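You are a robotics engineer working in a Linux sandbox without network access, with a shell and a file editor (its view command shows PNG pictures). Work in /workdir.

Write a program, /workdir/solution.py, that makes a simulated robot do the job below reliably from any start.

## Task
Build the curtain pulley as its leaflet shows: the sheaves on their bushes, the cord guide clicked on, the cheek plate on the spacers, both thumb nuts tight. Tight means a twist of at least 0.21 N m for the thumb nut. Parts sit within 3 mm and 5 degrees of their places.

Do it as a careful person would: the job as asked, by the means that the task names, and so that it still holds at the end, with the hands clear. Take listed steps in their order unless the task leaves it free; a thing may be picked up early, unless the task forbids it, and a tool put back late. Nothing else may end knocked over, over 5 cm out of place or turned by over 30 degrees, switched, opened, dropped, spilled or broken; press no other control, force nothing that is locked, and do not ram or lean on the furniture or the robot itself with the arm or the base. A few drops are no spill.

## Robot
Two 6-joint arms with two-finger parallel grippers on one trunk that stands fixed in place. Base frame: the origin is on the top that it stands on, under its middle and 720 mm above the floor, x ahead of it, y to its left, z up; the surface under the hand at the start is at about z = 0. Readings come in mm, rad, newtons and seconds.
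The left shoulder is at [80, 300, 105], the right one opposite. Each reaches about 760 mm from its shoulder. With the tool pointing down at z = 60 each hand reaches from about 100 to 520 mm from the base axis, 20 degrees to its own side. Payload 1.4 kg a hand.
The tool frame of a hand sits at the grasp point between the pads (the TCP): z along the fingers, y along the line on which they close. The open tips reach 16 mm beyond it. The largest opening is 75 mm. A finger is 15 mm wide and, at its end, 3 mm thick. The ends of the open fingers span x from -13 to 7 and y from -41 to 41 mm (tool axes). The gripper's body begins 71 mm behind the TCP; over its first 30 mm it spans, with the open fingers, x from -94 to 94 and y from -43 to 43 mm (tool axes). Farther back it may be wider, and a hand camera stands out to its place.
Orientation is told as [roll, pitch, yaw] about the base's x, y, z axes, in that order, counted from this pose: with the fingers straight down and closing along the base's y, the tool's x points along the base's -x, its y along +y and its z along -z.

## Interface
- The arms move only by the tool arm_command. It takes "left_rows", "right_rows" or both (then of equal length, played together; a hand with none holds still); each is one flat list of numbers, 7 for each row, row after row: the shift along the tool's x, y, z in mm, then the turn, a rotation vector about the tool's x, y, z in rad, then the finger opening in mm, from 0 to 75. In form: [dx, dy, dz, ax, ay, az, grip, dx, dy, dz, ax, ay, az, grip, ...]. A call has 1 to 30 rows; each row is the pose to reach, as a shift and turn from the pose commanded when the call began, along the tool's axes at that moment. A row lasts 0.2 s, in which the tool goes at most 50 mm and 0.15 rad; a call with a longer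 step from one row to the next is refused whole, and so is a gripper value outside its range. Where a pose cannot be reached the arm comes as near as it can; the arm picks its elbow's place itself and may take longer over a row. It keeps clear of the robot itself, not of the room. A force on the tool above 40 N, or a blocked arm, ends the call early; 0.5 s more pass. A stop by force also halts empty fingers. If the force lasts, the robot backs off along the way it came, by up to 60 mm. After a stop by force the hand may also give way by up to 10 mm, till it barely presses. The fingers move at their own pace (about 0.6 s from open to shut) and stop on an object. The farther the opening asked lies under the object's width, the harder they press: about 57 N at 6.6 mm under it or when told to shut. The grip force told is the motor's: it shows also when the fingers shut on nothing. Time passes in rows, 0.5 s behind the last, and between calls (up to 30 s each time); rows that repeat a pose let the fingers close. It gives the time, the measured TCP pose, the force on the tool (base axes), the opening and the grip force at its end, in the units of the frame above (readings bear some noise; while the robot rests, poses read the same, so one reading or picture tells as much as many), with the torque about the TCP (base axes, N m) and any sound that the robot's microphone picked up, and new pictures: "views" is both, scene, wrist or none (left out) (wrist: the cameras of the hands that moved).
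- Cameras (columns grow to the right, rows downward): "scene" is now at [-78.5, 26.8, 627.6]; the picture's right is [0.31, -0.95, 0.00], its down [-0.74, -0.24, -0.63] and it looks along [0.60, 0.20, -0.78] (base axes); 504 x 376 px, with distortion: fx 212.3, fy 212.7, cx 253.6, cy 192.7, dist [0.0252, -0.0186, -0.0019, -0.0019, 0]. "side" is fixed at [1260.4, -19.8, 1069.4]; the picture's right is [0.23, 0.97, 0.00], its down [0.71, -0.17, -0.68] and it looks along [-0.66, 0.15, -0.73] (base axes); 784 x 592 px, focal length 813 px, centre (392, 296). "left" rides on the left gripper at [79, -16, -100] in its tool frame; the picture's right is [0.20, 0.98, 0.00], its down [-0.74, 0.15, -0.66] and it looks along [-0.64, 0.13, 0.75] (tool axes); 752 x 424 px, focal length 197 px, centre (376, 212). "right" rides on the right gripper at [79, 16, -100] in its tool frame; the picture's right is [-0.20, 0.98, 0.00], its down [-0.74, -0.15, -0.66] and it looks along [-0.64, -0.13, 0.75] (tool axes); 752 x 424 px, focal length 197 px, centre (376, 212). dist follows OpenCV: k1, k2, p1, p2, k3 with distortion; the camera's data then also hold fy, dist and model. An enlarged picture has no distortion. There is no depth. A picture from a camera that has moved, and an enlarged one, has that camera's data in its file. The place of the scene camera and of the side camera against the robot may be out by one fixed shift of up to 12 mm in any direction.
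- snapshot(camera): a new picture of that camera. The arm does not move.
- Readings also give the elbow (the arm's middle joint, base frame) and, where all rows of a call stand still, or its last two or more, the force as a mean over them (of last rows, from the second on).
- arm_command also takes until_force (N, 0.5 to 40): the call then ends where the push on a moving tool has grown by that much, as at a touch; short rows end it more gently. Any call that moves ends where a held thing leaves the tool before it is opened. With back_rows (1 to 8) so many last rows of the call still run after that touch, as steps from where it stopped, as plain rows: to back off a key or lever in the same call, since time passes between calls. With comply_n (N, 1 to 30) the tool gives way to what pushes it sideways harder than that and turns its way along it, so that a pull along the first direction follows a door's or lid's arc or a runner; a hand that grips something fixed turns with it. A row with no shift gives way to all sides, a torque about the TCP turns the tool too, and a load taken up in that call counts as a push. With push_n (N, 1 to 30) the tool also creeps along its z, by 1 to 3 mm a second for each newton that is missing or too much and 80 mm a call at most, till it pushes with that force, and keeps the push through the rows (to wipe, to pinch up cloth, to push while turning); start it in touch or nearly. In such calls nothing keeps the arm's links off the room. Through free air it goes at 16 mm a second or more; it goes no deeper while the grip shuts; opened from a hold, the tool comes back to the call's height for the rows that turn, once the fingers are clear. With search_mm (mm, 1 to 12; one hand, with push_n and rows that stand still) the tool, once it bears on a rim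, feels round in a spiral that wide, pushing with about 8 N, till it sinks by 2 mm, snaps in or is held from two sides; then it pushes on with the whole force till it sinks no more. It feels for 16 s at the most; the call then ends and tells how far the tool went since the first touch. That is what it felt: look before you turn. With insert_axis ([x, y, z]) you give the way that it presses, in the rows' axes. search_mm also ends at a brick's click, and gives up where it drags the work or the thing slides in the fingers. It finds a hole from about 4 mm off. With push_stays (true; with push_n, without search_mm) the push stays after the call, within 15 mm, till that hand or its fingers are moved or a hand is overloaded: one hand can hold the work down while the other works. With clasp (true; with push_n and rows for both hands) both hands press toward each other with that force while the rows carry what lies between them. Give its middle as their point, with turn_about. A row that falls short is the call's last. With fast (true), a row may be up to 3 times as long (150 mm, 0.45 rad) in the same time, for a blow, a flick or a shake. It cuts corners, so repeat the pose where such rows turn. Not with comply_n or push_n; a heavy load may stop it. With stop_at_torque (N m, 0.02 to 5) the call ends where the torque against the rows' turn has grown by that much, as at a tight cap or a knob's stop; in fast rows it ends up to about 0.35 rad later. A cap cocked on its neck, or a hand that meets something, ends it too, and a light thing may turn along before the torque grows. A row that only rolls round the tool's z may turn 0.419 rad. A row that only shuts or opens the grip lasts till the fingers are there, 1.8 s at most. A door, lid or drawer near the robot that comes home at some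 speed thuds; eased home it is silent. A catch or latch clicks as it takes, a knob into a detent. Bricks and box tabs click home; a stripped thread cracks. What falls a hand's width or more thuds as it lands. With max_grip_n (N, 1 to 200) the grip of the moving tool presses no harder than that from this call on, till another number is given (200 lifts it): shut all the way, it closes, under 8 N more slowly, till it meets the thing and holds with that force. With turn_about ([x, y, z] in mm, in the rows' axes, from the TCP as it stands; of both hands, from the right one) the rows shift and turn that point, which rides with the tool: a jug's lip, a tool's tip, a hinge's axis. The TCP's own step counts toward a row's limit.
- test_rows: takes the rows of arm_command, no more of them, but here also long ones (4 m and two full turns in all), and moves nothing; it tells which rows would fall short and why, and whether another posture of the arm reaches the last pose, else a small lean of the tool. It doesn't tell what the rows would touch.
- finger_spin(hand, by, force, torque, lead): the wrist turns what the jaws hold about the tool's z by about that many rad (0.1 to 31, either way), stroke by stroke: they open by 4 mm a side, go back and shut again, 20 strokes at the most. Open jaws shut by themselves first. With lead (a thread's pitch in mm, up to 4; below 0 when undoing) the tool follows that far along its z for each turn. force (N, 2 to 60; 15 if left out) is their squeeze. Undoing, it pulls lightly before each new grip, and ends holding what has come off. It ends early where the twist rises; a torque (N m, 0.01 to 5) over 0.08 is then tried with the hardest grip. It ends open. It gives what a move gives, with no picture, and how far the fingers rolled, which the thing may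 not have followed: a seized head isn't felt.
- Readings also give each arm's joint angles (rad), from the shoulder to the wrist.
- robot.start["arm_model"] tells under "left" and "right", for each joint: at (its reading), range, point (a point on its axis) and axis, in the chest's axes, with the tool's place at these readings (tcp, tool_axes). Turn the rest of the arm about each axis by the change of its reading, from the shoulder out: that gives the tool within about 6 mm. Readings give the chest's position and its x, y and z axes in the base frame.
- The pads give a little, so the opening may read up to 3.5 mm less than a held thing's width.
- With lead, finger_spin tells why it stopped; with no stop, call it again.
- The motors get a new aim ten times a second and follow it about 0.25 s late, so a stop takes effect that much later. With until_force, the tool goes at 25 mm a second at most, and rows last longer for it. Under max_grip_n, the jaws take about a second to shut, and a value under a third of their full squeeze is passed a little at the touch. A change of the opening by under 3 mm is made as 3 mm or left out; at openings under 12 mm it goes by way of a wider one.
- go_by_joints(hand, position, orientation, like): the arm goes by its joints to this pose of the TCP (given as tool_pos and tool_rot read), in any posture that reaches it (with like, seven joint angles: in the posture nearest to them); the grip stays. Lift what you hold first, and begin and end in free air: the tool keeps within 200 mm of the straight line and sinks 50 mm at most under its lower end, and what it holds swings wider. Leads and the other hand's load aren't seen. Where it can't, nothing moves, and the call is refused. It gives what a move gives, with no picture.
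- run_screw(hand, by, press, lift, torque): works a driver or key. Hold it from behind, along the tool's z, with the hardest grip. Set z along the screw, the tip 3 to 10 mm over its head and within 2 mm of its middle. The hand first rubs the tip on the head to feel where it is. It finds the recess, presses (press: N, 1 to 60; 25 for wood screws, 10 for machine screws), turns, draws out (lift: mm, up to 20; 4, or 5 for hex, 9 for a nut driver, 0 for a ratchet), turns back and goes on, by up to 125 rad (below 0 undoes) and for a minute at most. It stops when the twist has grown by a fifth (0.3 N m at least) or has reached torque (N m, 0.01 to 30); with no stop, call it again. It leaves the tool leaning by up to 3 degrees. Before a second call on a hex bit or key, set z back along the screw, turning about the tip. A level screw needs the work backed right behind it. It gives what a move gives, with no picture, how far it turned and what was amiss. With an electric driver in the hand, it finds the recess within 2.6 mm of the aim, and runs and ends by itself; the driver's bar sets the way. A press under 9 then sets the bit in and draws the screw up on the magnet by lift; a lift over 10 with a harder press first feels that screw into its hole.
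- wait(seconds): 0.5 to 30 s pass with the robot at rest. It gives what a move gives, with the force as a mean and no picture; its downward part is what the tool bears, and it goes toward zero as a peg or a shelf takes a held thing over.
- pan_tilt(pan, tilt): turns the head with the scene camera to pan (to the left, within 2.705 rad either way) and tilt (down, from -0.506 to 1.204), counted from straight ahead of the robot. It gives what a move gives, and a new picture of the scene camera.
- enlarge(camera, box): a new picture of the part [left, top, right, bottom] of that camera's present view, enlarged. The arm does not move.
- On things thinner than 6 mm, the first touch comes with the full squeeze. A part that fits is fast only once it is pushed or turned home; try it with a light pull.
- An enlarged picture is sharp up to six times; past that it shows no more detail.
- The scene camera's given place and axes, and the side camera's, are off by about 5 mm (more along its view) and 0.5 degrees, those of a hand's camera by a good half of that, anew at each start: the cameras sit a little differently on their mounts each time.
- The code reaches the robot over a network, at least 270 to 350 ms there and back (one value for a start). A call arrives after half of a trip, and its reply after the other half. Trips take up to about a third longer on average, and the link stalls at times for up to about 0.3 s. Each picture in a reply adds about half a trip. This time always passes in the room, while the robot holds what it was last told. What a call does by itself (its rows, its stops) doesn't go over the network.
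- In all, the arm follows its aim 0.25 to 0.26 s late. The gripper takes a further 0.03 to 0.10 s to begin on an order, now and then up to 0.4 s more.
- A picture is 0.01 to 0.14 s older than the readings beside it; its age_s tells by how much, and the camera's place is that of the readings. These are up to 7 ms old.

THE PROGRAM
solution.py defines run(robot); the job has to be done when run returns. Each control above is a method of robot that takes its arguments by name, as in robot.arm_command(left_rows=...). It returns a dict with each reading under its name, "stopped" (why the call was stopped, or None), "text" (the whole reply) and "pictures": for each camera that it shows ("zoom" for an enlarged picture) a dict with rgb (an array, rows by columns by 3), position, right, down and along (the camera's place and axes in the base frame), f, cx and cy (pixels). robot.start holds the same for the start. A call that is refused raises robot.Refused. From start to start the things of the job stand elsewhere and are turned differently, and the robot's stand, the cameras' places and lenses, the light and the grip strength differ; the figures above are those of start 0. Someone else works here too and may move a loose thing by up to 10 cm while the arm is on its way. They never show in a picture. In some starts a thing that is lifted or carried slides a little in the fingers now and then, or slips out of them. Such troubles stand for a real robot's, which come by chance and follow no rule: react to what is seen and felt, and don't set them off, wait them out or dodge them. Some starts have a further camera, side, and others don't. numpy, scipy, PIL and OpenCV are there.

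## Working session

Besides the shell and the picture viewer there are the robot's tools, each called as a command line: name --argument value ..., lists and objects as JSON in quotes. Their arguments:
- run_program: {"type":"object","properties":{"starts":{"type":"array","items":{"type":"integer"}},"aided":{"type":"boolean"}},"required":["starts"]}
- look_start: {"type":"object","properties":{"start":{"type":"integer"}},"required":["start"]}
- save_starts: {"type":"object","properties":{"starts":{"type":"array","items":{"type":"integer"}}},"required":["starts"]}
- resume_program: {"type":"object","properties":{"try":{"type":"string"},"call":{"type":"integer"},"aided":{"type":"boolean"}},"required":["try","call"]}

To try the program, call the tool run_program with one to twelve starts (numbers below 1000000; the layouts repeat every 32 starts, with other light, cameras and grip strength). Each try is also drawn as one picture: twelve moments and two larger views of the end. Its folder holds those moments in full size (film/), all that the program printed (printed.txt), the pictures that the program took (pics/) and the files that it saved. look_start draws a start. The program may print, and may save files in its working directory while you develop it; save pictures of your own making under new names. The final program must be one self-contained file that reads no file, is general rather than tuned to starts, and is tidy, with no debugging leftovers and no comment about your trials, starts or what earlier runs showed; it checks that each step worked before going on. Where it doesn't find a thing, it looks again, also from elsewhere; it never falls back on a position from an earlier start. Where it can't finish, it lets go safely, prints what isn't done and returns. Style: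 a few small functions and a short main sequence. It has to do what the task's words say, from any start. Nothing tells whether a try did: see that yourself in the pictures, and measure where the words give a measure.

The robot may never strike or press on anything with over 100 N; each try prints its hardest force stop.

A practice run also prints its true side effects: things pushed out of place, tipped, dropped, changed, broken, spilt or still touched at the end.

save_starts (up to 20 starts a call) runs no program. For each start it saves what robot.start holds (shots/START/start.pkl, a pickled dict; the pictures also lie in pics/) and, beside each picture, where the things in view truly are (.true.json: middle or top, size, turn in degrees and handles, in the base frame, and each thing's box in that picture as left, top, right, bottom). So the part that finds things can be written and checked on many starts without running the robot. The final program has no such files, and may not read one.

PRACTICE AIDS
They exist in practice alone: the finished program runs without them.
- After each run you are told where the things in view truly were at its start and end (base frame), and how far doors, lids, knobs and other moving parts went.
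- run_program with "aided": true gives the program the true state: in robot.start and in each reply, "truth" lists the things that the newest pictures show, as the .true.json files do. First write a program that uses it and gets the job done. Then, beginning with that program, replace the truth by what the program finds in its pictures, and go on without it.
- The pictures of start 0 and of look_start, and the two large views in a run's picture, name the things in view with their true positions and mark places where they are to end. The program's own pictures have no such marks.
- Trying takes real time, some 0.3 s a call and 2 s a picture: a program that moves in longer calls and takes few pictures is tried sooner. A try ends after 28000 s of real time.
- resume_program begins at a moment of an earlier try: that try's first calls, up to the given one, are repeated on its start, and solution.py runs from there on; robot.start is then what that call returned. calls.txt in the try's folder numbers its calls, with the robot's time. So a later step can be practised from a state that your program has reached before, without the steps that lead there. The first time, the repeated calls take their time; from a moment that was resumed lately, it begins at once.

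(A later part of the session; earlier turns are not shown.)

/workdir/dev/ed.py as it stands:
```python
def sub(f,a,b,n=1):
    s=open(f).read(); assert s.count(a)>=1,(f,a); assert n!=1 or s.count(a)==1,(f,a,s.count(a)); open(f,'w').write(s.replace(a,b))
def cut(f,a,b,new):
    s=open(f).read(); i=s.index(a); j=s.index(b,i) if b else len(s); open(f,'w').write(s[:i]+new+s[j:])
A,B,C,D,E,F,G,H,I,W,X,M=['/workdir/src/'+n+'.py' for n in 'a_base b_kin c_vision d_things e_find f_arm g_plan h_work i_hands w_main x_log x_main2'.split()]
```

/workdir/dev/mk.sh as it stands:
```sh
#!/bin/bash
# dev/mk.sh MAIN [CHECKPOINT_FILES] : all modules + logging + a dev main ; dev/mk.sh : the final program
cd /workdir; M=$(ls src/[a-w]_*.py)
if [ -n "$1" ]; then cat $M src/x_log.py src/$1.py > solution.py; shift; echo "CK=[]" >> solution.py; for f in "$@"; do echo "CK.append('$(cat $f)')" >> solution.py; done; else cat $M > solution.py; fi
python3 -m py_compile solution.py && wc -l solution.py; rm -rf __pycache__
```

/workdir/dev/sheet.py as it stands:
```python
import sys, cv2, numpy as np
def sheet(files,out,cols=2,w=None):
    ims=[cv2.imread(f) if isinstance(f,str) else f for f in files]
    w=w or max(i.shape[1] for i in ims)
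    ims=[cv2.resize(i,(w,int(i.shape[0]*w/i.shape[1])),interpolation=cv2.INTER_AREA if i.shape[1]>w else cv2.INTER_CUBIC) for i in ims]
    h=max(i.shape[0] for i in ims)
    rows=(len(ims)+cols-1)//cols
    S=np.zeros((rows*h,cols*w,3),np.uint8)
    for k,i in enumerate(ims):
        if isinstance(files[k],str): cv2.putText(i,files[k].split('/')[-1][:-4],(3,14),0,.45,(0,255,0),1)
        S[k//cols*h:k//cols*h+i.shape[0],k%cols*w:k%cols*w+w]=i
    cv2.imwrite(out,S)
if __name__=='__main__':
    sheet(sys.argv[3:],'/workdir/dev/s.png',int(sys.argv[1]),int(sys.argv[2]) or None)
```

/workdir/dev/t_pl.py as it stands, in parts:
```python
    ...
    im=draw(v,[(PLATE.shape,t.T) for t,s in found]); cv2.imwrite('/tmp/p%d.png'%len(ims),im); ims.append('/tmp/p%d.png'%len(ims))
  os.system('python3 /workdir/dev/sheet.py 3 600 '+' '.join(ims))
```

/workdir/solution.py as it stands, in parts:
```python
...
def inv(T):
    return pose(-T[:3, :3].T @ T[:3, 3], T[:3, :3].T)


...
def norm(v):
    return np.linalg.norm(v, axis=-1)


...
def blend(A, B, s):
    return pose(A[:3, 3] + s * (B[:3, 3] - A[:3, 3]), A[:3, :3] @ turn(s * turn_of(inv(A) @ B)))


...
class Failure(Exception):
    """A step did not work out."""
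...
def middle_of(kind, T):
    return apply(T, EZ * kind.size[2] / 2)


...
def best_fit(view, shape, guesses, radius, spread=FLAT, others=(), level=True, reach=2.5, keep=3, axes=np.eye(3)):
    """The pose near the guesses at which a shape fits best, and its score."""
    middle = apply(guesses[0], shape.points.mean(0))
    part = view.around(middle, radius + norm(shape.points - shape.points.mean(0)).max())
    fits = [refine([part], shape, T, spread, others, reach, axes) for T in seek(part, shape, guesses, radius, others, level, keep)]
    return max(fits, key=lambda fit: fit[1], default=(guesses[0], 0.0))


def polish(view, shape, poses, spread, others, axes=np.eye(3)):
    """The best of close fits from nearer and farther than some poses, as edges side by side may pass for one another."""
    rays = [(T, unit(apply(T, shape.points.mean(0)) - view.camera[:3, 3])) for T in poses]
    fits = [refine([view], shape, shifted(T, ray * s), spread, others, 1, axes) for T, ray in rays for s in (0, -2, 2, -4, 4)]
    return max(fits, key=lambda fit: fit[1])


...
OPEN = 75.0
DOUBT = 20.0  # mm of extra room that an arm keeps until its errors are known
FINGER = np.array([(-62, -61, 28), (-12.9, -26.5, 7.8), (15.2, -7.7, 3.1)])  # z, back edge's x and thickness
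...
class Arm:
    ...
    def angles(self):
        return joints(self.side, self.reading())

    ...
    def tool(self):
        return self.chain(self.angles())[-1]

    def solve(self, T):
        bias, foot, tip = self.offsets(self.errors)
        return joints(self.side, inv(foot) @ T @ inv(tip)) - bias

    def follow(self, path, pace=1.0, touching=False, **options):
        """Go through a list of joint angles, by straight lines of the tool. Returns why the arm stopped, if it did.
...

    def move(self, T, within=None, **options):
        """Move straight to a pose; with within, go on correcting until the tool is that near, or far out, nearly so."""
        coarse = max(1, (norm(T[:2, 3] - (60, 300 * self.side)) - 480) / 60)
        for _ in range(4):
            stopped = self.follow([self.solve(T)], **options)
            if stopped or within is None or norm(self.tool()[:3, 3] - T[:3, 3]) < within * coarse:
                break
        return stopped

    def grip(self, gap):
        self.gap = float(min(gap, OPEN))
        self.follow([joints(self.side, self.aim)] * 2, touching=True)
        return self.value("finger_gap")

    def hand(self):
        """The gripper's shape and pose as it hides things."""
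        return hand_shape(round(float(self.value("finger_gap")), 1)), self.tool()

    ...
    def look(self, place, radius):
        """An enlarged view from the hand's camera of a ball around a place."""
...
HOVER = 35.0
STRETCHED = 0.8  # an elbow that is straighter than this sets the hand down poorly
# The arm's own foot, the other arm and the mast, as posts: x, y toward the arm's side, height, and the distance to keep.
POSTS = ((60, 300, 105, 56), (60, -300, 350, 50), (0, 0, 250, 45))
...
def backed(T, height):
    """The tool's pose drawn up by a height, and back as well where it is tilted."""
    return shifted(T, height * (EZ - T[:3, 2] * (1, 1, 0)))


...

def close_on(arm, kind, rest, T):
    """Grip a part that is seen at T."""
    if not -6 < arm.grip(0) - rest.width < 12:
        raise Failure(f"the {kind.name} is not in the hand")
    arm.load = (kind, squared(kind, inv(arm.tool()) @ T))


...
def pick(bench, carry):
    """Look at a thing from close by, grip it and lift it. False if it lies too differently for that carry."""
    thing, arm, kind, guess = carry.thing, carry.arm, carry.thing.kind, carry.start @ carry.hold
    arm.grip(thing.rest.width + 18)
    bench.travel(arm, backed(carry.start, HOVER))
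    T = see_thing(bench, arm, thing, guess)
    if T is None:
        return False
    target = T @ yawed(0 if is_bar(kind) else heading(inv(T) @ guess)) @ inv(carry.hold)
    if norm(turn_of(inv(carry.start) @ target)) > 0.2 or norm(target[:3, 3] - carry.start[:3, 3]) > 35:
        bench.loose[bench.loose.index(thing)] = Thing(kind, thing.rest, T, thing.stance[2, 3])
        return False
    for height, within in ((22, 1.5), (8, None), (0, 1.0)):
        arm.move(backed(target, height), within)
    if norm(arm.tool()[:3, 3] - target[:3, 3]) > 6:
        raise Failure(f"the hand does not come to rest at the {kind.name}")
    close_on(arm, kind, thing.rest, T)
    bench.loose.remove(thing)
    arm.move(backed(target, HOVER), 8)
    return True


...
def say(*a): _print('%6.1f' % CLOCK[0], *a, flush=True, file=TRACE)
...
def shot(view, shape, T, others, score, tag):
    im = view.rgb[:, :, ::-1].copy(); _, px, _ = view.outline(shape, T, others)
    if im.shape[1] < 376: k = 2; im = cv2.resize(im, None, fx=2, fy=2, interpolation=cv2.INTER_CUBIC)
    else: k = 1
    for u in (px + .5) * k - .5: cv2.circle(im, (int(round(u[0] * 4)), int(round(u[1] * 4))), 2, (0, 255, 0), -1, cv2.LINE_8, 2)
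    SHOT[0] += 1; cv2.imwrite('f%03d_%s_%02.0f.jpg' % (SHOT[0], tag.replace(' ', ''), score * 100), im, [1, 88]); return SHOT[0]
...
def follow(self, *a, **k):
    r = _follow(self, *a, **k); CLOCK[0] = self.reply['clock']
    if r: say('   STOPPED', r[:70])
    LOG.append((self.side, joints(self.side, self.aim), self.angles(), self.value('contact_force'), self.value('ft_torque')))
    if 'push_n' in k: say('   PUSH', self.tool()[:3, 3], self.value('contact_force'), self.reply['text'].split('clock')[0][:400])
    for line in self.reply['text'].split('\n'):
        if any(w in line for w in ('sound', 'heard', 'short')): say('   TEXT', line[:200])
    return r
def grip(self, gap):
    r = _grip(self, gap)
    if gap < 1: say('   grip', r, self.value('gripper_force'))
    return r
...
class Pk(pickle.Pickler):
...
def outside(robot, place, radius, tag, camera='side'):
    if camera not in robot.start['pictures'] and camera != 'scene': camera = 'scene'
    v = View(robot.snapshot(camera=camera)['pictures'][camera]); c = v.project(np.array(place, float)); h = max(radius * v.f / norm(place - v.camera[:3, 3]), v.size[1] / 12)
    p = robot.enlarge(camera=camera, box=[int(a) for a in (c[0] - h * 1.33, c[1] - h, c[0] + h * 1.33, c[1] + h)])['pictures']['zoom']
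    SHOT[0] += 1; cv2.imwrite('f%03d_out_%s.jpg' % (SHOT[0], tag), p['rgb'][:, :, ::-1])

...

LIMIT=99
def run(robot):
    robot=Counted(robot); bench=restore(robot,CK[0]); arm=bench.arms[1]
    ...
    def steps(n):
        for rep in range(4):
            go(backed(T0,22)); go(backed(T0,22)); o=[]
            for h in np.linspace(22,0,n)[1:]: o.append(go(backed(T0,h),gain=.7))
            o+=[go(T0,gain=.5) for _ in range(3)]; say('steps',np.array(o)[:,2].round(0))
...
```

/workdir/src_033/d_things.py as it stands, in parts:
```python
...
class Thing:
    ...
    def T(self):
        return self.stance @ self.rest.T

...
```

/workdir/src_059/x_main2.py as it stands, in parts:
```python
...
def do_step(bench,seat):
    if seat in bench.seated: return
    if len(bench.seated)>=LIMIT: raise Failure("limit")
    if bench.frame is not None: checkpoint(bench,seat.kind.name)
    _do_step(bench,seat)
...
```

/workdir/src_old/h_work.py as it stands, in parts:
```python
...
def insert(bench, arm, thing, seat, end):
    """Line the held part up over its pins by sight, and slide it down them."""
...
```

```bash
cd /workdir && cat > /tmp/e1.py <<'EOF'
import sys; sys.path.insert(0,'/workdir/dev')
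from ed import *
cut(F,'    def move(self, T, within=None','    def grip(self',
'''    def is_stretched(self, T):
        return self.solve(T)[2] < STRETCHED

    def move(self, T, within=None, **options):
        """Move straight to a pose; with within, go on correcting until the tool is that near, or far out, nearly so.

        A stretched arm overshoots, so over a short way it is told only a share of what is left.
        """
        coarse = max(1, (norm(T[:2, 3] - (60, 300 * self.side)) - 480) / 70)
        for _ in range(8 if self.is_stretched(T) else 4):
            share = 0.55 if self.is_stretched(T) and norm(self.tool()[:3, 3] - T[:3, 3]) < 25 else 1
            stopped = self.follow([self.solve(blend(self.tool(), T, share))], **options)
            if stopped or within is None or norm(self.tool()[:3, 3] - T[:3, 3]) < within * coarse:
                break
        return stopped

''')
sub(F,'DOUBT = 20.0 ','STRETCHED = 0.8  # an elbow that is straighter than this sets the hand down poorly\nDOUBT = 20.0 ')
sub(G,'STRETCHED = 0.8  # an elbow that is straighter than this sets the hand down poorly\n','')
sub(I,'''    for height, within in ((22, 1.5), (8, None), (0, 1.0)):
        arm.move(backed(target, height), within)
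    if norm(arm.tool()[:3, 3] - target[:3, 3]) > 6:
        raise Failure(f"the hand does not come to rest at the {kind.name}")
''','''    come_down(arm, target)
''')
sub(I,'''def close_on(arm''','''def come_down(arm, T):
    """Lower an open hand round a part; with a stretched arm, by small steps."""
    arm.move(backed(T, 22), 1.5)
    for height in range(18, 0, -3) if arm.is_stretched(T) else (8,):
        arm.move(backed(T, height))
    arm.move(T, 1.0)
    if norm(arm.tool()[:3, 3] - T[:3, 3]) > 6:
        raise Failure("the hand does not come to rest at the part")


def close_on(arm''')
sub(M,"    if len(bench.seated)>=LIMIT: raise Failure(\"limit\")\n","    DONE[0]+=1\n    if len(bench.seated)>=LIMIT or DONE[0]>MORE: raise Failure(\"limit\")\n")
sub(M,"LIMIT=99\n","LIMIT=99; MORE=99; DONE=[0]\n")
EOF
python3 /tmp/e1.py && dev/mk.sh x_main2 runs/054_start127/ck_732_thumbnut.txt runs/054_start131/ck_547_cheekplate.txt runs/054_start259/ck_140_bush.txt runs/054_start73/ck_350_spacer.txt && echo "MORE=1" >> solution.py
```

```text
1782 solution.py
```

resume_program --try "054_start259" --call 140

```text
start 259: the program ran to its end; ended at 352 s after 42 calls; force stops 0; side effects: none; picture: runs/060_start259/film.png
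truly, at the start (base frame, mm): bronze bush middle [616.0, 40.0, 12.0], turned -144.0 degrees; red sheave wheel middle [304.0, -21.0, 9.0], turned -173.0 degrees; spacer sleeve middle [351.0, 62.0, 12.0], turned 28.0 degrees; bronze bush middle [281.0, 81.0, 12.0], turned -118.0 degrees; white sheave wheel middle [410.0, 95.0, 9.0], turned 88.0 degrees; spacer sleeve middle [749.0, -262.0, 12.0], turned 76.0 degrees; cheek plate middle [721.0, -57.0, 19.0], turned -175.0 degrees; thumb nut middle [488.0, -198.0, 9.0], turned 17.0 degrees; thumb nut middle [233.0, -76.0, 9.0], turned 89.0 degrees; cord guide middle [182.0, -142.0, 9.0], turned 171.0 degrees; curtain pulley leaflet middle [455.0, -349.0, 133.0], turned -176.0 degrees; pinspot leaflet middle [470.0, -706.0, 133.0], turned 0.0 degrees; pulley frame middle [470.0, -59.0, 29.0], turned -180.0 degrees
truly, at the end (base frame, mm): bronze bush middle [429.0, -60.0, 20.0], turned 172.0 degrees; red sheave wheel middle [304.0, -21.0, 9.0], turned -173.0 degrees; spacer sleeve middle [351.0, 62.0, 12.0], turned 28.0 degrees; bronze bush middle [511.0, -60.0, 20.0], turned -143.0 degrees; white sheave wheel middle [410.0, 95.0, 9.0], turned 88.0 degrees; spacer sleeve middle [749.0, -262.0, 12.0], turned 76.0 degrees; cheek plate middle [721.0, -57.0, 19.0], turned -175.0 degrees; thumb nut middle [488.0, -198.0, 9.0], turned 17.0 degrees; thumb nut middle [233.0, -76.0, 9.0], turned 89.0 degrees; cord guide middle [182.0, -142.0, 9.0], turned 171.0 degrees
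Stopped: limit. Not done: red sheave, white sheave, spacer, spacer, cord guide, cheek plate, thumb nut, thumb nut.
```

resume_program --try "054_start73" --call 350

```text
start 73: the program ran to its end; ended at 1009 s after 209 calls; force stops 0; side effects: none; picture: runs/061_start73/film.png
truly, at the start (base frame, mm): bronze bush middle [293.0, -10.0, 12.0], turned -24.0 degrees; red sheave wheel middle [95.0, 62.0, 9.0], turned 63.0 degrees; spacer sleeve middle [438.0, 406.0, 12.0], turned -173.0 degrees; bronze bush middle [203.0, 278.0, 12.0], turned 45.0 degrees; white sheave wheel middle [306.0, 368.0, 9.0], turned -144.0 degrees; spacer sleeve middle [744.0, 159.0, 12.0], turned -18.0 degrees; cheek plate middle [612.0, 303.0, 19.0], turned -113.0 degrees; thumb nut middle [470.0, 81.0, 9.0], turned -149.0 degrees; thumb nut middle [111.0, 180.0, 9.0], turned 122.0 degrees; cord guide middle [246.0, 195.0, 9.0], turned -147.0 degrees; pulley frame middle [374.0, 149.0, 29.0], turned -135.0 degrees; batten rest middle [612.0, 303.0, 8.0], turned -113.0 degrees; curtain pulley leaflet middle [597.0, -42.0, 133.0], turned -134.0 degrees; pinspot leaflet middle [832.0, -309.0, 133.0], turned 45.0 degrees
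truly, at the end (base frame, mm): bronze bush middle [404.0, 177.0, 20.0], turned 5.0 degrees; red sheave wheel middle [405.0, 177.0, 20.0], turned 170.0 degrees; spacer sleeve middle [440.0, 213.0, 20.0], turned -164.0 degrees; bronze bush middle [346.0, 119.0, 20.0], turned -31.0 degrees; white sheave wheel middle [347.0, 119.0, 20.0], turned -160.0 degrees; spacer sleeve middle [745.0, 158.0, 12.0], turned -18.0 degrees; cheek plate middle [612.0, 303.0, 19.0], turned -113.0 degrees; thumb nut middle [447.0, 79.0, 9.0], turned -145.0 degrees; thumb nut middle [111.0, 180.0, 9.0], turned 122.0 degrees; cord guide middle [246.0, 195.0, 9.0], turned -147.0 degrees
Trouble: the spacer is not in the hand.
Trouble: the spacer is not in the hand.
Trouble: the spacer is not in the hand.
Trouble: no hand can bring the spacer to its seat.
Trouble: no hand can bring the spacer to its seat.
Trouble: no hand can bring the spacer to its seat.
Trouble: no hand can bring the spacer to its seat.
Stopped: the spacer could not be fitted. Not done: spacer, cord guide, cheek plate, thumb nut, thumb nut.
```

```bash
cd /workdir; dev/ts.sh runs/060_start259 runs/061_start73 | cut -c1-900; grep -n "pick\|move\|grip\|!!\|plan\|fit spacer" runs/061_start73/trace.txt | cut -c1-190 | head -90
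```

```text
060_start259: |140bus l10t42 ?fra3:0.67 60 44 32 22 W 0 S-0.8 !!Stopped: limit. Not done: red sheave, white sheave, spacer, spacer, cord guide, cheek plate, thumb nut, thumb  END182
061_start73: |350spa <survey> l40t60 !!Trouble: the spacer is not in the hand. <survey> l44t60 !!Trouble: the spacer is not in the hand. STOP(and): the arm was blocked; the commanded pose) <survey> l52t60 !!Trouble: the spacer is not in the hand. <survey> !!Trouble: no hand can bring the spacer to its seat. <survey> !!Trouble: no hand can bring the spacer to its seat. <survey> MISS['spacer'] !!Trouble: no hand can bring the spacer to its seat. <survey> MISS['spacer'] !!Trouble: no hand can bring the spacer to its seat. !!Stopped: the spacer could not be fitted. Not done: spacer, cord guide, cheek plate, thumb nut, thumb nut. END559
4: 623.9    grip 0.0 40.6
5: 635.6    move [615.8 136.2  34. ] off [ 1.7 -2.2  1.7] [ 0.  -0.3 -0.2] F [ 2.5 -1.6 -0.2] gap 0.0
6: 638.8    move [660.8  92.2  34. ] off [ 3.8  9.5 12.5] [ 0.4 -1.5  0.7] F [-7.4  3.6  1.9] gap 0.0
7: 640.4    move [587.8 136.2  69. ] off [  2.1  -8.7 -12. ] [-0.8  0.7 -0.4] F [ 4.4 -1.1 -0.1] gap 0.0
12: 662.5 plan l 40 t60
13: 662.5 pick  
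14: 697.5    fit spacer [2] 0.91 [-0.02  0.01  0.01 -0.03 -0.05 -0.  ]
15: 700.3    move [718.  172.3  45.3] off [-2.1  0.2  2.9] [0.1 0.1 0. ] F [-6.3  0.   0.2] gap 35.9
16: 701.3    move [721.3 171.1  41.3] off [-3.5  0.4  2.6] [-0.2  0.3 -0.1] F [-2.7  0.4  0.5] gap 35.9
17: 702.5    move [723.8 170.2  38.3] off [-0.9  1.1  4.4] [-0.1 -0.2 -0. ] F [ 5.6 -0.9 -0.5] gap 35.9
18: 703.5    move [726.2 169.3  35.3] off [-2.5  1.5  0.9] [-0.1  0.3 -0.2] F [-4.5  1.   0.3] gap 35.9
19: 704.6    move [728.7 168.4  32.3] off [-2.4  0.5  1. ] [-0.1 -0.   0. ] F [ 5.5 -0.4 -1. ] gap 35.9
20: 705.6    move [731.1 167.5  29.3] off [-0.1  1.6  6. ] [-0.2 -0.4 -0. ] F [-0.4 -0.5  0.4] gap 35.9
21: 706.6    move [733.6 166.6  26.3] off [-1.9  2.4 -2.3] [ 0.2  0.6 -0. ] F [ 4.  -0.1  0.2] gap 35.9
22: 714.9    move [736.  165.7  23.3] off [-0.5  0.   1.8] [-0.2 -0.2 -0. ] F [-5.4 -0.2  0.3] gap 35.9
23: 716.3    grip 0.0 46.1
24: 716.3 !! Trouble: the spacer is not in the hand.
25: 719.1    move [705.9 175.2  59.2] off [ 0.3 -3.9  2.6] [-0.2 -1.   0.1] F [ 1.7  0.4 -0.2] gap 10.0
30: 741.9 plan l 44 t60
31: 741.9 pick  
32: 779.2    fit spacer [4] 0.91 [ 0.02 -0.01  0.   -0.03 -0.04 -0.  ]
33: 784.1    move [718.9 171.3  45.3] off [-0.7  0.4  0.7] [ 0.  -0.2  0.2] F [-1.3  0.8 -0.3] gap 35.9
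34: 785.1    move [722.1 170.1  41.3] off [-1.9  1.4  0.6] [0.1 0.2 0.2] F [-6.6  0.8 -0.4] gap 35.9
35: 786.1    move [724.6 169.1  38.3] off [-1.4  1.1  1.8] [ 0.   0.  -0.2] F [-1.6  0.9 -0.1] gap 35.9
36: 787.1    move [727.  168.2  35.3] off [-3.3  1.   1.2] [ 0.1  0.2 -0.2] F [-7.6  0.6  1. ] gap 35.9
37: 788.1    move [729.5 167.3  32.3] off [-2.9  0.9  2. ] [ 0.1  0.1 -0.1] F [-3.9  0.1 -0.2] gap 35.9
38: 789.1    move [731.9 166.4  29.3] off [-2.9  0.9  0.2] [ 0.1  0.6 -0.2] F [-4.8  0.5  0.4] gap 35.9
39: 790.1    move [734.4 165.5  26.3] off [-1.9  0.6  4.1] [-0.4 -0.4  0.1] F [ 0.9 -0.3  0.7] gap 35.9
40: 792.2    move [736.8 164.6  23.3] off [-1.5 -0.1  0.3] [0.  0.7 0. ] F [ 0.   0.1 -0.6] gap 35.9
41: 793.6    grip 0.0 46.1
42: 793.6 !! Trouble: the spacer is not in the hand.
44: 796.7    move [710.  174.8  77.5] off [ 1.5 -3.9 19. ] [-0.4 -2.6  0.1] F [-7.3  1.   0.1] gap 10.0
49: 819.2 plan l 52 t60
50: 819.2 pick  
51: 856.9    fit spacer [6] 0.92 [-0.03  0.02  0.01 -0.02 -0.05  0.  ]
52: 859.7    move [717.8 172.5  44.9] off [-0.9 -0.4  3.3] [-0.2  0.2 -0.2] F [-3.9  0.2  0.4] gap 35.9
53: 860.7    move [721.1 171.3  40.9] off [-2.7 -0.7  3.9] [0.3 0.1 0.3] F [ 2.4 -0.6  0.5] gap 35.9
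54: 861.7    move [723.5 170.4  37.9] off [-0.3  0.3  3.4] [0.2 0.1 0.3] F [-0.3  0.8  0.4] gap 35.9
55: 862.7    move [726.  169.5  34.9] off [-2.3 -0.3  0.7] [-0.1  0.1 -0.2] F [-2.2  1.1  0.8] gap 35.9
56: 863.7    move [728.4 168.6  31.9] off [-1.4  0.2  3.2] [-0.2 -0.  -0.3] F [-1.4  0.1 -0.1] gap 35.9
57: 864.7    move [730.9 167.7  28.9] off [-2.5  0.7  2.7] [-0.2 -0.1  0.1] F [ 2.2 -0.6 -0.2] gap 35.9
58: 865.8    move [733.3 166.8  25.9] off [-2.6  3.4  2.1] [-0.2  0.1  0.2] F [-6.   1.1  0.2] gap 35.9
59: 867.8    move [735.8 165.9  22.9] off [0.5 0.6 0.8] [ 0.1 -0.2  0. ] F [ 5.1 -0.2 -0.4] gap 35.9
60: 869.2    grip 0.0 45.9
61: 869.2 !! Trouble: the spacer is not in the hand.
62: 872.0    move [705.9 176.7  57.7] off [ 5.3 -3.2 11.5] [-0.3 -2.  -0. ] F [ 0.3 -0.5 -0.1] gap 10.0
67: 894.6 !! Trouble: no hand can bring the spacer to its seat.
72: 932.5 !! Trouble: no hand can bring the spacer to its seat.
77: 970.3 !! Trouble: no hand can bring the spacer to its seat.
82:1008.6 !! Trouble: no hand can bring the spacer to its seat.
83:1008.6 !! Stopped: the spacer could not be fitted. Not done: spacer, cord guide, cheek plate, thumb nut, thumb nut.
```

```bash
cd /workdir && ls runs/061_start73/ runs/061_start73/film | head -60; python3 dev/sheet.py 3 620 runs/061_start73/f002_* runs/061_start73/f004_* runs/061_start73/f006_*
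```

```text
runs/061_start73/:
calls.txt
ck_350_spacer.txt
f001_survey.jpg
f002_spacer_91.jpg
f003_survey.jpg
f004_spacer_91.jpg
f005_survey.jpg
f006_spacer_92.jpg
f007_survey.jpg
f008_survey.jpg
f009_survey.jpg
f010_survey.jpg
film
film.png
pics
printed.txt
solution.py
trace.txt
view001.pkl
view003.pkl
view005.pkl
view007.pkl
view008.pkl
view009.pkl
view010.pkl

runs/061_start73/film:
00_601s.png
01_651s.png
02_662s.png
03_731s.png
04_781s.png
05_819s.png
06_863s.png
07_895s.png
08_932s.png
09_970s.png
10_997s.png
11_1009s.png
```

View /workdir/dev/s.png

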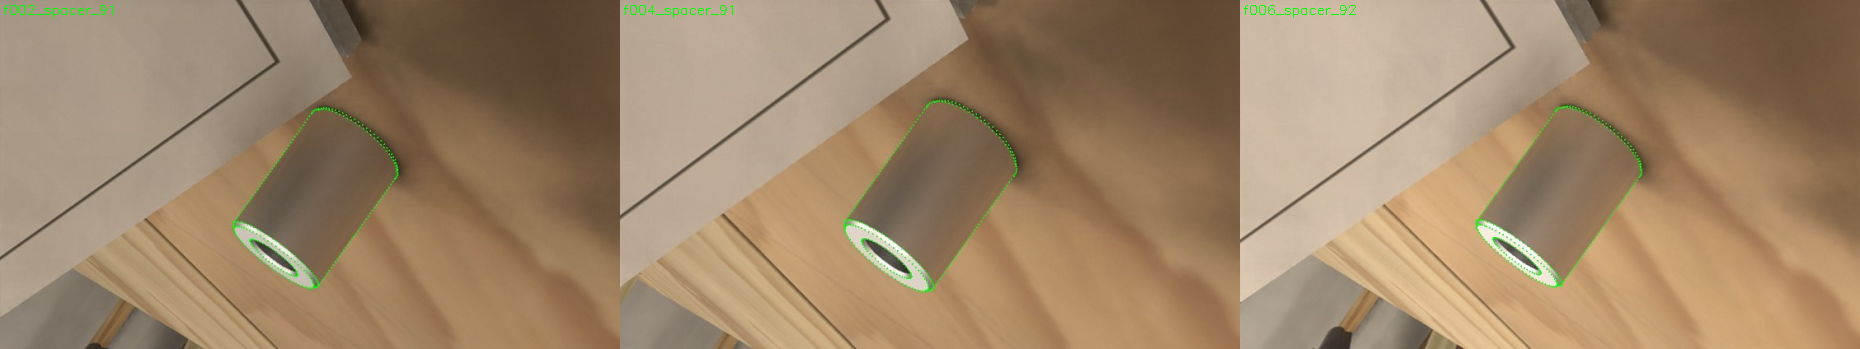

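```bash
cd /workdir && dev/mk.sh x_main2 runs/054_start73/ck_350_spacer.txt && cat >> solution.py <<'EOF'
MORE=1
_close_on=close_on
def close_on(arm,kind,rest,T):
    def peek(tag):
        view=arm.look(middle_of(kind,T),40); others=[arm.hand()]
        S,s=best_fit(view,kind.shape,[T],14,[4,4,4,.008,.008,.001],others,level=False)
        S,s=polish(view,kind.shape,[S],[4,4,4,.008,.008,.001],others)
        shot(view,*arm.hand(),[],0,'hand')
        say('PEEK',tag,'score %.2f'%s,'expected middle in hand',middle_of(kind,inv(arm.tool())@T),'seen',middle_of(kind,inv(arm.tool())@S),'world',middle_of(kind,T),middle_of(kind,S),'axis',(inv(arm.tool())@T)[:3,2],'q',arm.angles())
        outside(arm.robot,middle_of(kind,T),50,tag)
    peek('before')
    arm.grip(0); peek('after')
    raise SystemExit
EOF
```

```text
1779 solution.py
```

resume_program --try "054_start73" --call 350

```text
start 73: the program ran to its end; ended at 795 s after 96 calls; force stops 0; side effects: none; picture: runs/062_start73/film.png
truly, at the start (base frame, mm): bronze bush middle [293.0, -10.0, 12.0], turned -24.0 degrees; red sheave wheel middle [95.0, 62.0, 9.0], turned 63.0 degrees; spacer sleeve middle [438.0, 406.0, 12.0], turned -173.0 degrees; bronze bush middle [203.0, 278.0, 12.0], turned 45.0 degrees; white sheave wheel middle [306.0, 368.0, 9.0], turned -144.0 degrees; spacer sleeve middle [744.0, 159.0, 12.0], turned -18.0 degrees; cheek plate middle [612.0, 303.0, 19.0], turned -113.0 degrees; thumb nut middle [470.0, 81.0, 9.0], turned -149.0 degrees; thumb nut middle [111.0, 180.0, 9.0], turned 122.0 degrees; cord guide middle [246.0, 195.0, 9.0], turned -147.0 degrees; pulley frame middle [374.0, 149.0, 29.0], turned -135.0 degrees; batten rest middle [612.0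, 303.0, 8.0], turned -113.0 degrees; curtain pulley leaflet middle [597.0, -42.0, 133.0], turned -134.0 degrees; pinspot leaflet middle [832.0, -309.0, 133.0], turned 45.0 degrees
truly, at the end (base frame, mm): bronze bush middle [404.0, 177.0, 20.0], turned 5.0 degrees; red sheave wheel middle [404.0, 177.0, 20.0], turned 170.0 degrees; spacer sleeve middle [440.0, 213.0, 20.0], turned -164.0 degrees; bronze bush middle [346.0, 119.0, 20.0], turned -31.0 degrees; white sheave wheel middle [346.0, 119.0, 20.0], turned -160.0 degrees; spacer sleeve middle [1058.0, 77.0, 9.0], turned 162.0 degrees; cheek plate middle [611.0, 304.0, 19.0], turned -112.0 degrees; thumb nut middle [452.0, 80.0, 9.0], turned -155.0 degrees; thumb nut middle [111.0, 180.0, 9.0], turned 122.0 degrees; cord guide middle [246.0, 195.0, 9.0], turned -147.0 degrees; batten rest middle [612.0, 303.0, 8.0], turned -112.0 degrees; curtain pulley leaflet middle [610.0, -66.0, 133.0], turned -138.0 degrees; pulley frame middle [374.0, 149.0, 29.0], turned -135.0 degrees
Trouble: the hand does not come to rest at the part.
```

```bash
cd /workdir; grep -n "pick\|move\|grip\|!!\|plan\|fit spacer\|PEEK\|found" runs/062_start73/trace.txt | cut -c1-260 | head -60; ls runs/062_start73
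```

```text
4: 623.9    grip 0.0 40.7
5: 635.5    move [615.8 136.2  34. ] off [ 1.3 -1.8  3.6] [ 0.  -0.5 -0.2] F [ 2.  -1.1 -0.5] gap 0.0
6: 638.8    move [660.8  92.2  34. ] off [ 4.4  7.7 12.8] [ 0.4 -1.6  1. ] F [-6.5  3.6  0.8] gap 0.0
7: 640.5    move [587.8 136.2  69. ] off [  2.   -8.9 -13.8] [-0.9  0.6 -0.7] F [ 2.7 -1.3 -1. ] gap 0.0
9: 662.9 found [('gui', 1, 244, 198, 9), ('pla', 0, 611, 305, 19), ('spa', 0, 744, 161, 12), ('nut', 0, 451, 83, 9), ('nut', 0, 108, 183, 9)] frame [373.53 151.88] leaflet [611.21 -55.61] -138.9 MISSING []
12: 662.9 plan l 43 t60
13: 662.9 pick  
14: 698.1    fit spacer [2] 0.92 [ 0.08 -0.04 -0.01 -0.02 -0.05 -0.  ]
15: 703.0    move [717.8 171.2  45.2] off [ 0.7 -0.   2.3] [ 0.1 -0.4  0.3] F [ 4.9 -0.7 -0.2] gap 35.9
16: 704.0    move [721.1 169.9  41.2] off [-0.6  2.   1. ] [ 0.1 -0.  -0. ] F [-1.6  0.7 -0.1] gap 35.9
17: 705.0    move [723.5 169.   38.2] off [-1.1  1.5  3. ] [ 0.1 -0.  -0.1] F [-1.6  0.5  0.6] gap 35.9
18: 706.0    move [726.  168.1  35.2] off [-2.3  1.8  2.2] [ 0.1  0.1 -0.1] F [-0.9 -0.4  0.3] gap 35.9
19: 707.0    move [728.4 167.2  32.2] off [-1.1  1.2  0.6] [ 0.1  0.3 -0.1] F [-3.5  0.9  0. ] gap 35.9
20: 708.0    move [730.9 166.3  29.2] off [-1.4  0.1  2.2] [0.  0.1 0.3] F [ 1.1  0.5 -0.4] gap 35.9
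21: 709.0    move [733.3 165.4  26.2] off [-2.3  0.3  4.6] [-0.4 -0.6  0.2] F [ 4.6 -0.7 -0.7] gap 35.9
22: 717.5    move [735.8 164.5  23.2] off [-2.8  0.2 -5.4] [-0.2  1.1 -0.3] F [-3.1  0.9  1.9] gap 35.9
23: 717.5 !! Trouble: the hand does not come to rest at the part.
24: 720.1    move [709.  173.8  61.9] off [ 7.5 -1.6  7.9] [-0.1 -1.9  0.3] F [ 0.9 -1.4  0.9] gap 45.9
26: 742.2 found [('gui', 1, 244, 198, 9), ('pla', 0, 611, 307, 19), ('nut', 0, 451, 83, 9), ('nut', 0, 108, 183, 9), ('spa', 0, 744, 161, 12)] frame [373.53 151.88] leaflet [604.65 -62.41] -138.1 MISSING []
29: 742.2 plan l 33 t60
30: 742.2 pick  
31: 779.0    fit spacer [4] 0.89 [-0.01  0.    0.01 -0.04 -0.03  0.  ]
32: 781.8    move [716.1 163.5  44.9] off [ 0.4 -0.8  2.1] [-0.1 -0.5  0.1] F [ 0.9 -1.1  0.3] gap 35.9
33: 782.8    move [719.6 163.1  40.9] off [ 0.8 -0.2  4.8] [-0.1 -0.2  0.1] F [-3.5  1.2 -0.4] gap 35.9
34: 783.8    move [722.2 162.9  37.9] off [-1.3  1.7 -2.5] [ 0.5  0.3 -0.2] F [-1.2  0.  -0.3] gap 35.9
35: 784.8    move [724.8 162.6  34.9] off [-1.1 -0.4  0.7] [-0.1 -0.2 -0. ] F [-6.7  2.2 -0.3] gap 35.9
36: 785.8    move [727.4 162.4  31.9] off [-1.   0.6  3.1] [-0.1  0.1  0. ] F [-1.  -0.5  1.2] gap 35.9
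37: 786.8    move [730.  162.1  28.9] off [-3.   1.5  5.1] [-0.1 -0.1  0. ] F [ 0.6 -0.8  0.1] gap 35.9
38: 787.8    move [732.6 161.9  25.9] off [-4.1  0.9 -0.7] [ 0.   0.4 -0. ] F [-1.7  0.   0.6] gap 35.9
39: 790.0    move [735.2 161.6  22.9] off [-0.7 -1.  -0.3] [ 0.3  0.1 -0.1] F [-7.6  1.6  0.4] gap 35.9
40: 790.0    fit spacer [5] 0.52 [ 0.84 -0.38  0.06 -0.01 -0.08 -0.  ]
41: 790.0 PEEK before score 0.52 expected middle in hand [ 1.26  3.2  12.65] seen [-2.34  0.01 14.71] world [744.34 161.8   14.03] [748.35 160.51  17.13] axis [-0.74 -0.44 -0.5 ] q [-0.21  1.23  0.65  0.29 -0.14 -0.56]
42: 792.9    grip 0.0 45.9
43: 792.9    fit spacer [8] 0.40 [ 1.23 -0.62  0.01 -0.05 -0.19 -0.  ]
44: 792.9 PEEK after score 0.40 expected middle in hand [ 3.01  3.05 12.24] seen [ 3.05  2.15 14.75] world [744.34 161.8   14.03] [746.65 160.78  13.19] axis [-0.75 -0.45 -0.49] q [-0.2   1.24  0.65  0.28 -0.13 -0.56]
calls.txt
ck_350_spacer.txt
f001_survey.jpg
f002_spacer_92.jpg
f003_survey.jpg
f004_spacer_89.jpg
f005_spacer_52.jpg
f006_hand_00.jpg
f007_out_before.jpg
f008_spacer_40.jpg
f009_hand_00.jpg
f010_out_after.jpg
film
film.png
pics
printed.txt
solution.py
trace.txt
view001.pkl
view003.pkl
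```

```bash
cd /workdir && python3 dev/sheet.py 3 620 runs/062_start73/f005_* runs/062_start73/f006_* runs/062_start73/f007_* runs/062_start73/f008_* runs/062_start73/f009_* runs/062_start73/f010_*
```

```text
(no output)
```

View /workdir/dev/s.png

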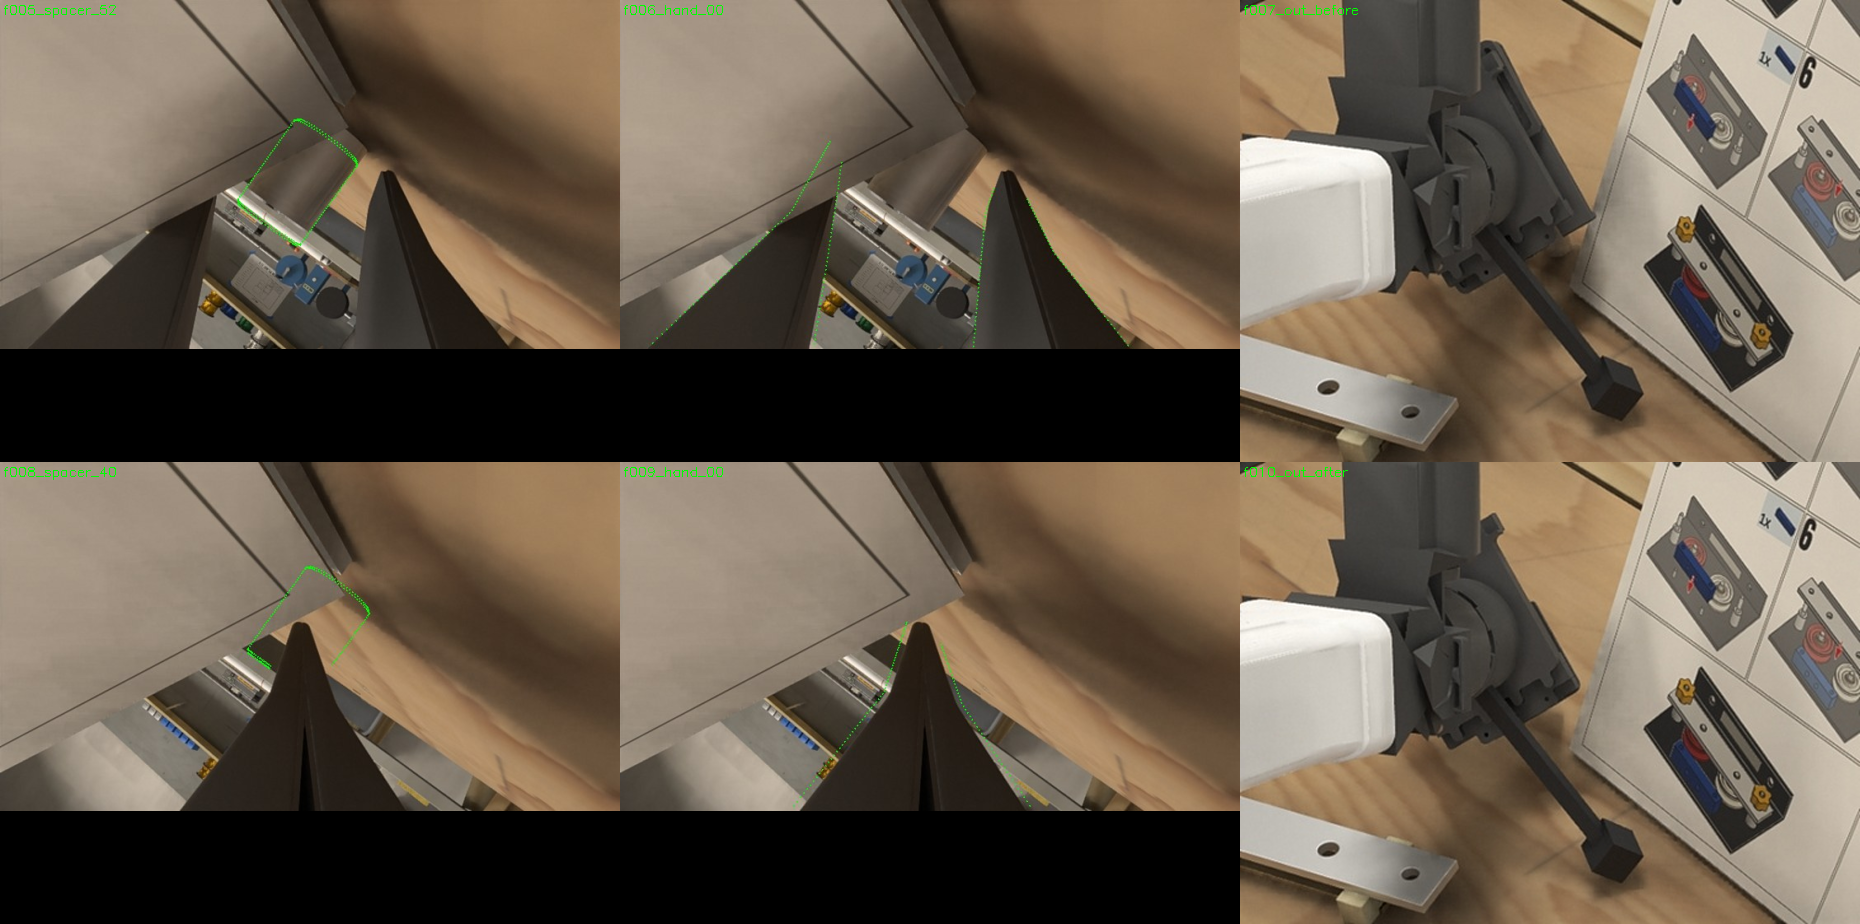

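```bash
cd /workdir && ls runs/062_start73/pics | tail -14; tail -12 runs/062_start73/calls.txt | cut -c1-200; python3 dev/sheet.py 2 940 runs/062_start73/f004_* runs/062_start73/f005_*
```

```text
473_zoom.json
473_zoom.png
485_zoom.json
485_zoom.png
486_scene.json
486_scene.png
487_zoom.json
487_zoom.png
489_zoom.json
489_zoom.png
490_scene.json
490_scene.png
491_zoom.json
491_zoom.png
435 785.8 s arm_command
436 786.8 s arm_command
437 787.8 s arm_command
438 789.0 s arm_command
439 790.0 s arm_command
440 790.3 s enlarge
441 790.9 s snapshot
442 791.4 s enlarge
443 792.9 s arm_command
444 793.2 s enlarge
445 793.8 s snapshot
446 794.2 s enlarge
```

View /workdir/dev/s.png

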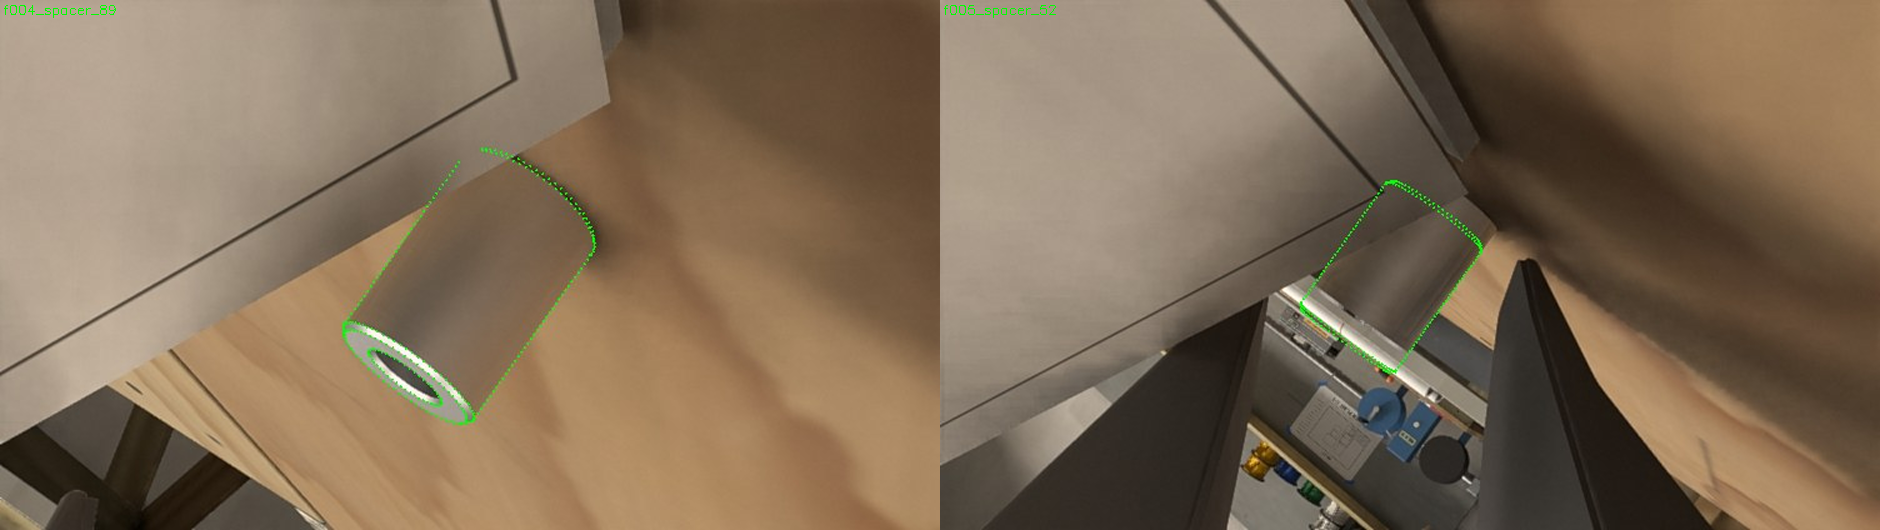

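```bash
cd /workdir && cat dev/t_ck.py dev/env.py; sed -n 1,40p dev/t_plan.py
```

```text
from t_plan import *
for f in sys.argv[1:]:
    b=load_ck(f); out=[]; t0=time.time()
    for seat in STEPS[len(b.seated):]:
        out.append(chain(b,seat)); b.seated.append(seat)
    print(f.split('/')[-2],' '.join(out),'t%.0f'%(time.time()-t0),flush=True)
import pickle, sys, glob, json, os
for _f in sorted(glob.glob('/workdir/src/[a-w]_*.py')): exec(compile(open(_f).read(),_f,'exec'))
np.set_printoptions(precision=3,suppress=True,linewidth=160)
def readT(s,h): return pose(s[h+'_tool_pos'],Rotation.from_euler('xyz',s[h+'_tool_rot']).as_matrix()@DOWN)
from sheet import sheet
def draw(v,items,others=(),k=1,crop=None):
    im=cv2.resize(v.rgb[:,:,::-1].copy(),None,fx=k,fy=k,interpolation=cv2.INTER_CUBIC); allp=[]
    for sh,T in items:
        _,px,_=v.outline(sh,T,others); allp.append(px)
        for u in px: cv2.circle(im,(int(round(((u[0]+.5)*k-.5)*4)),int(round(((u[1]+.5)*k-.5)*4))),2,(0,255,0),-1,cv2.LINE_8,2)
    if crop:
        p=np.vstack(allp)*k
        if len(p):
            c=((p.min(0)+p.max(0))/2).astype(int); h=int(max(p.max(0)-p.min(0))/2*crop)+5
            im=cv2.copyMakeBorder(im,h,h,h,h,0)[c[1]:c[1]+2*h,c[0]:c[0]+2*h]
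    return im
TRUE = {'bronze bush':BUSH,'red sheave wheel':RED,'white sheave wheel':WHITE,'spacer sleeve':SPACER,'cord guide':GUIDE,'cheek plate':PLATE,'thumb nut':NUT}
_s=open('/workdir/src/x_log.py').read(); exec(_s[_s.index('def true_bench'):_s.index('import io, base64')])
class Fake:
    def __init__(s,i):
        from load import start
        s.start=start(i)
def bench_of(i):
    from load import truth
    b=Bench(Fake(i)); true_bench(b,truth(i)); return b
def load_ck(f):
    g=globals(); cwd=os.getcwd(); g['CLOCK']=[0]
    if 'restore' not in g: exec(_s[_s.index('import io, base64'):_s.index('def tell')],g)
    class R: pass
    return restore(R(),open(f).read())
def pic(f):
    j=json.load(open(f.replace('.png','.json'))); j={k:np.array(v) if isinstance(v,list) else v for k,v in j.items()}
    return dict(j,rgb=cv2.imread(f)[:,:,::-1].copy())
from env import *
import time
def ready(i):
    b=bench_of(i)
    if b.frame is None: b=load_ck(sorted(glob.glob('/workdir/runs/033_start58/ck_*'))[0]); b.seated=[]
    b.fixtures[BEHIND]=b.fixtures[LEAFLET]
    for a in b.arms: a.doubt=0
    return b
def chain(b,seat,only=None):
    out=''
    for k in range(7):
        things=[t for t in b.loose if t.kind is seat.kind and (only is None or t is only)]
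        if not things: return 'none'
        direct,rest=plan_fetch(b,things,seat); end=np.sign(apply(inv(b.fixtures[LEAFLET]), things[0].middle)[0])
        if direct.cost>22 and not b.made_way and plan_fetch(swung(b,end),things,seat)[0].cost<direct.cost-4:
            try: plan_nudge(b,end); out+='NUDGE'; b.fixtures=swung(b,end).fixtures; b.made_way=True; continue
            except Failure: out+='NONUDGE'
        if direct.arm is None: out+='XXX'; break
        by=1-clearance(direct.arm,direct.arm.solve(direct.start),b.obstacles(direct.thing),min(direct.thing.rest.width+18,75))
        tag='%s%.0f%s%s'%(direct.arm.name[0],direct.cost,'L%.0f'%np.degrees(np.arcsin(direct.start[2,1])) if abs(direct.start[2,1])>.1 else '','by%.0f/t%.0f'%(by,np.degrees(np.arccos(-direct.start[2,2]))) if by>1 else '')
        q2=min(direct.arm.solve(T)[2] for T in (direct.start,direct.end)); tag+='t%.0f'%np.degrees(np.arccos(-direct.start[2,2]))*int(direct.start[2,2]>-.72); tag+='e%.0f'%(q2*100)*int(q2<.8)
        if rest is None: out+=tag; break
        new=Thing(seat.kind,rest,direct.end@squared(seat.kind,direct.hold)); only=only and new
        out+='<%s>'%tag; b.loose=[new if t is direct.thing else t for t in b.loose]
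    b.loose.remove(direct.thing or things[0]); return out
if __name__=='__main__':
  for i in map(int,sys.argv[1:]):
    b=ready(i); t0=time.time(); out=[]
    for seat in STEPS:
        out.append(chain(b,seat))
        if seat.kind is NUT:
            a,h,an=plan_strokes(b,seat); out.append('[%s%d/%.0f]'%(a.name[0],len(an),np.degrees(np.arccos(-h[2,2]))))
        b.seated.append(seat)
    print(i,' '.join(out),'t%.0f'%(time.time()-t0),flush=True)
```

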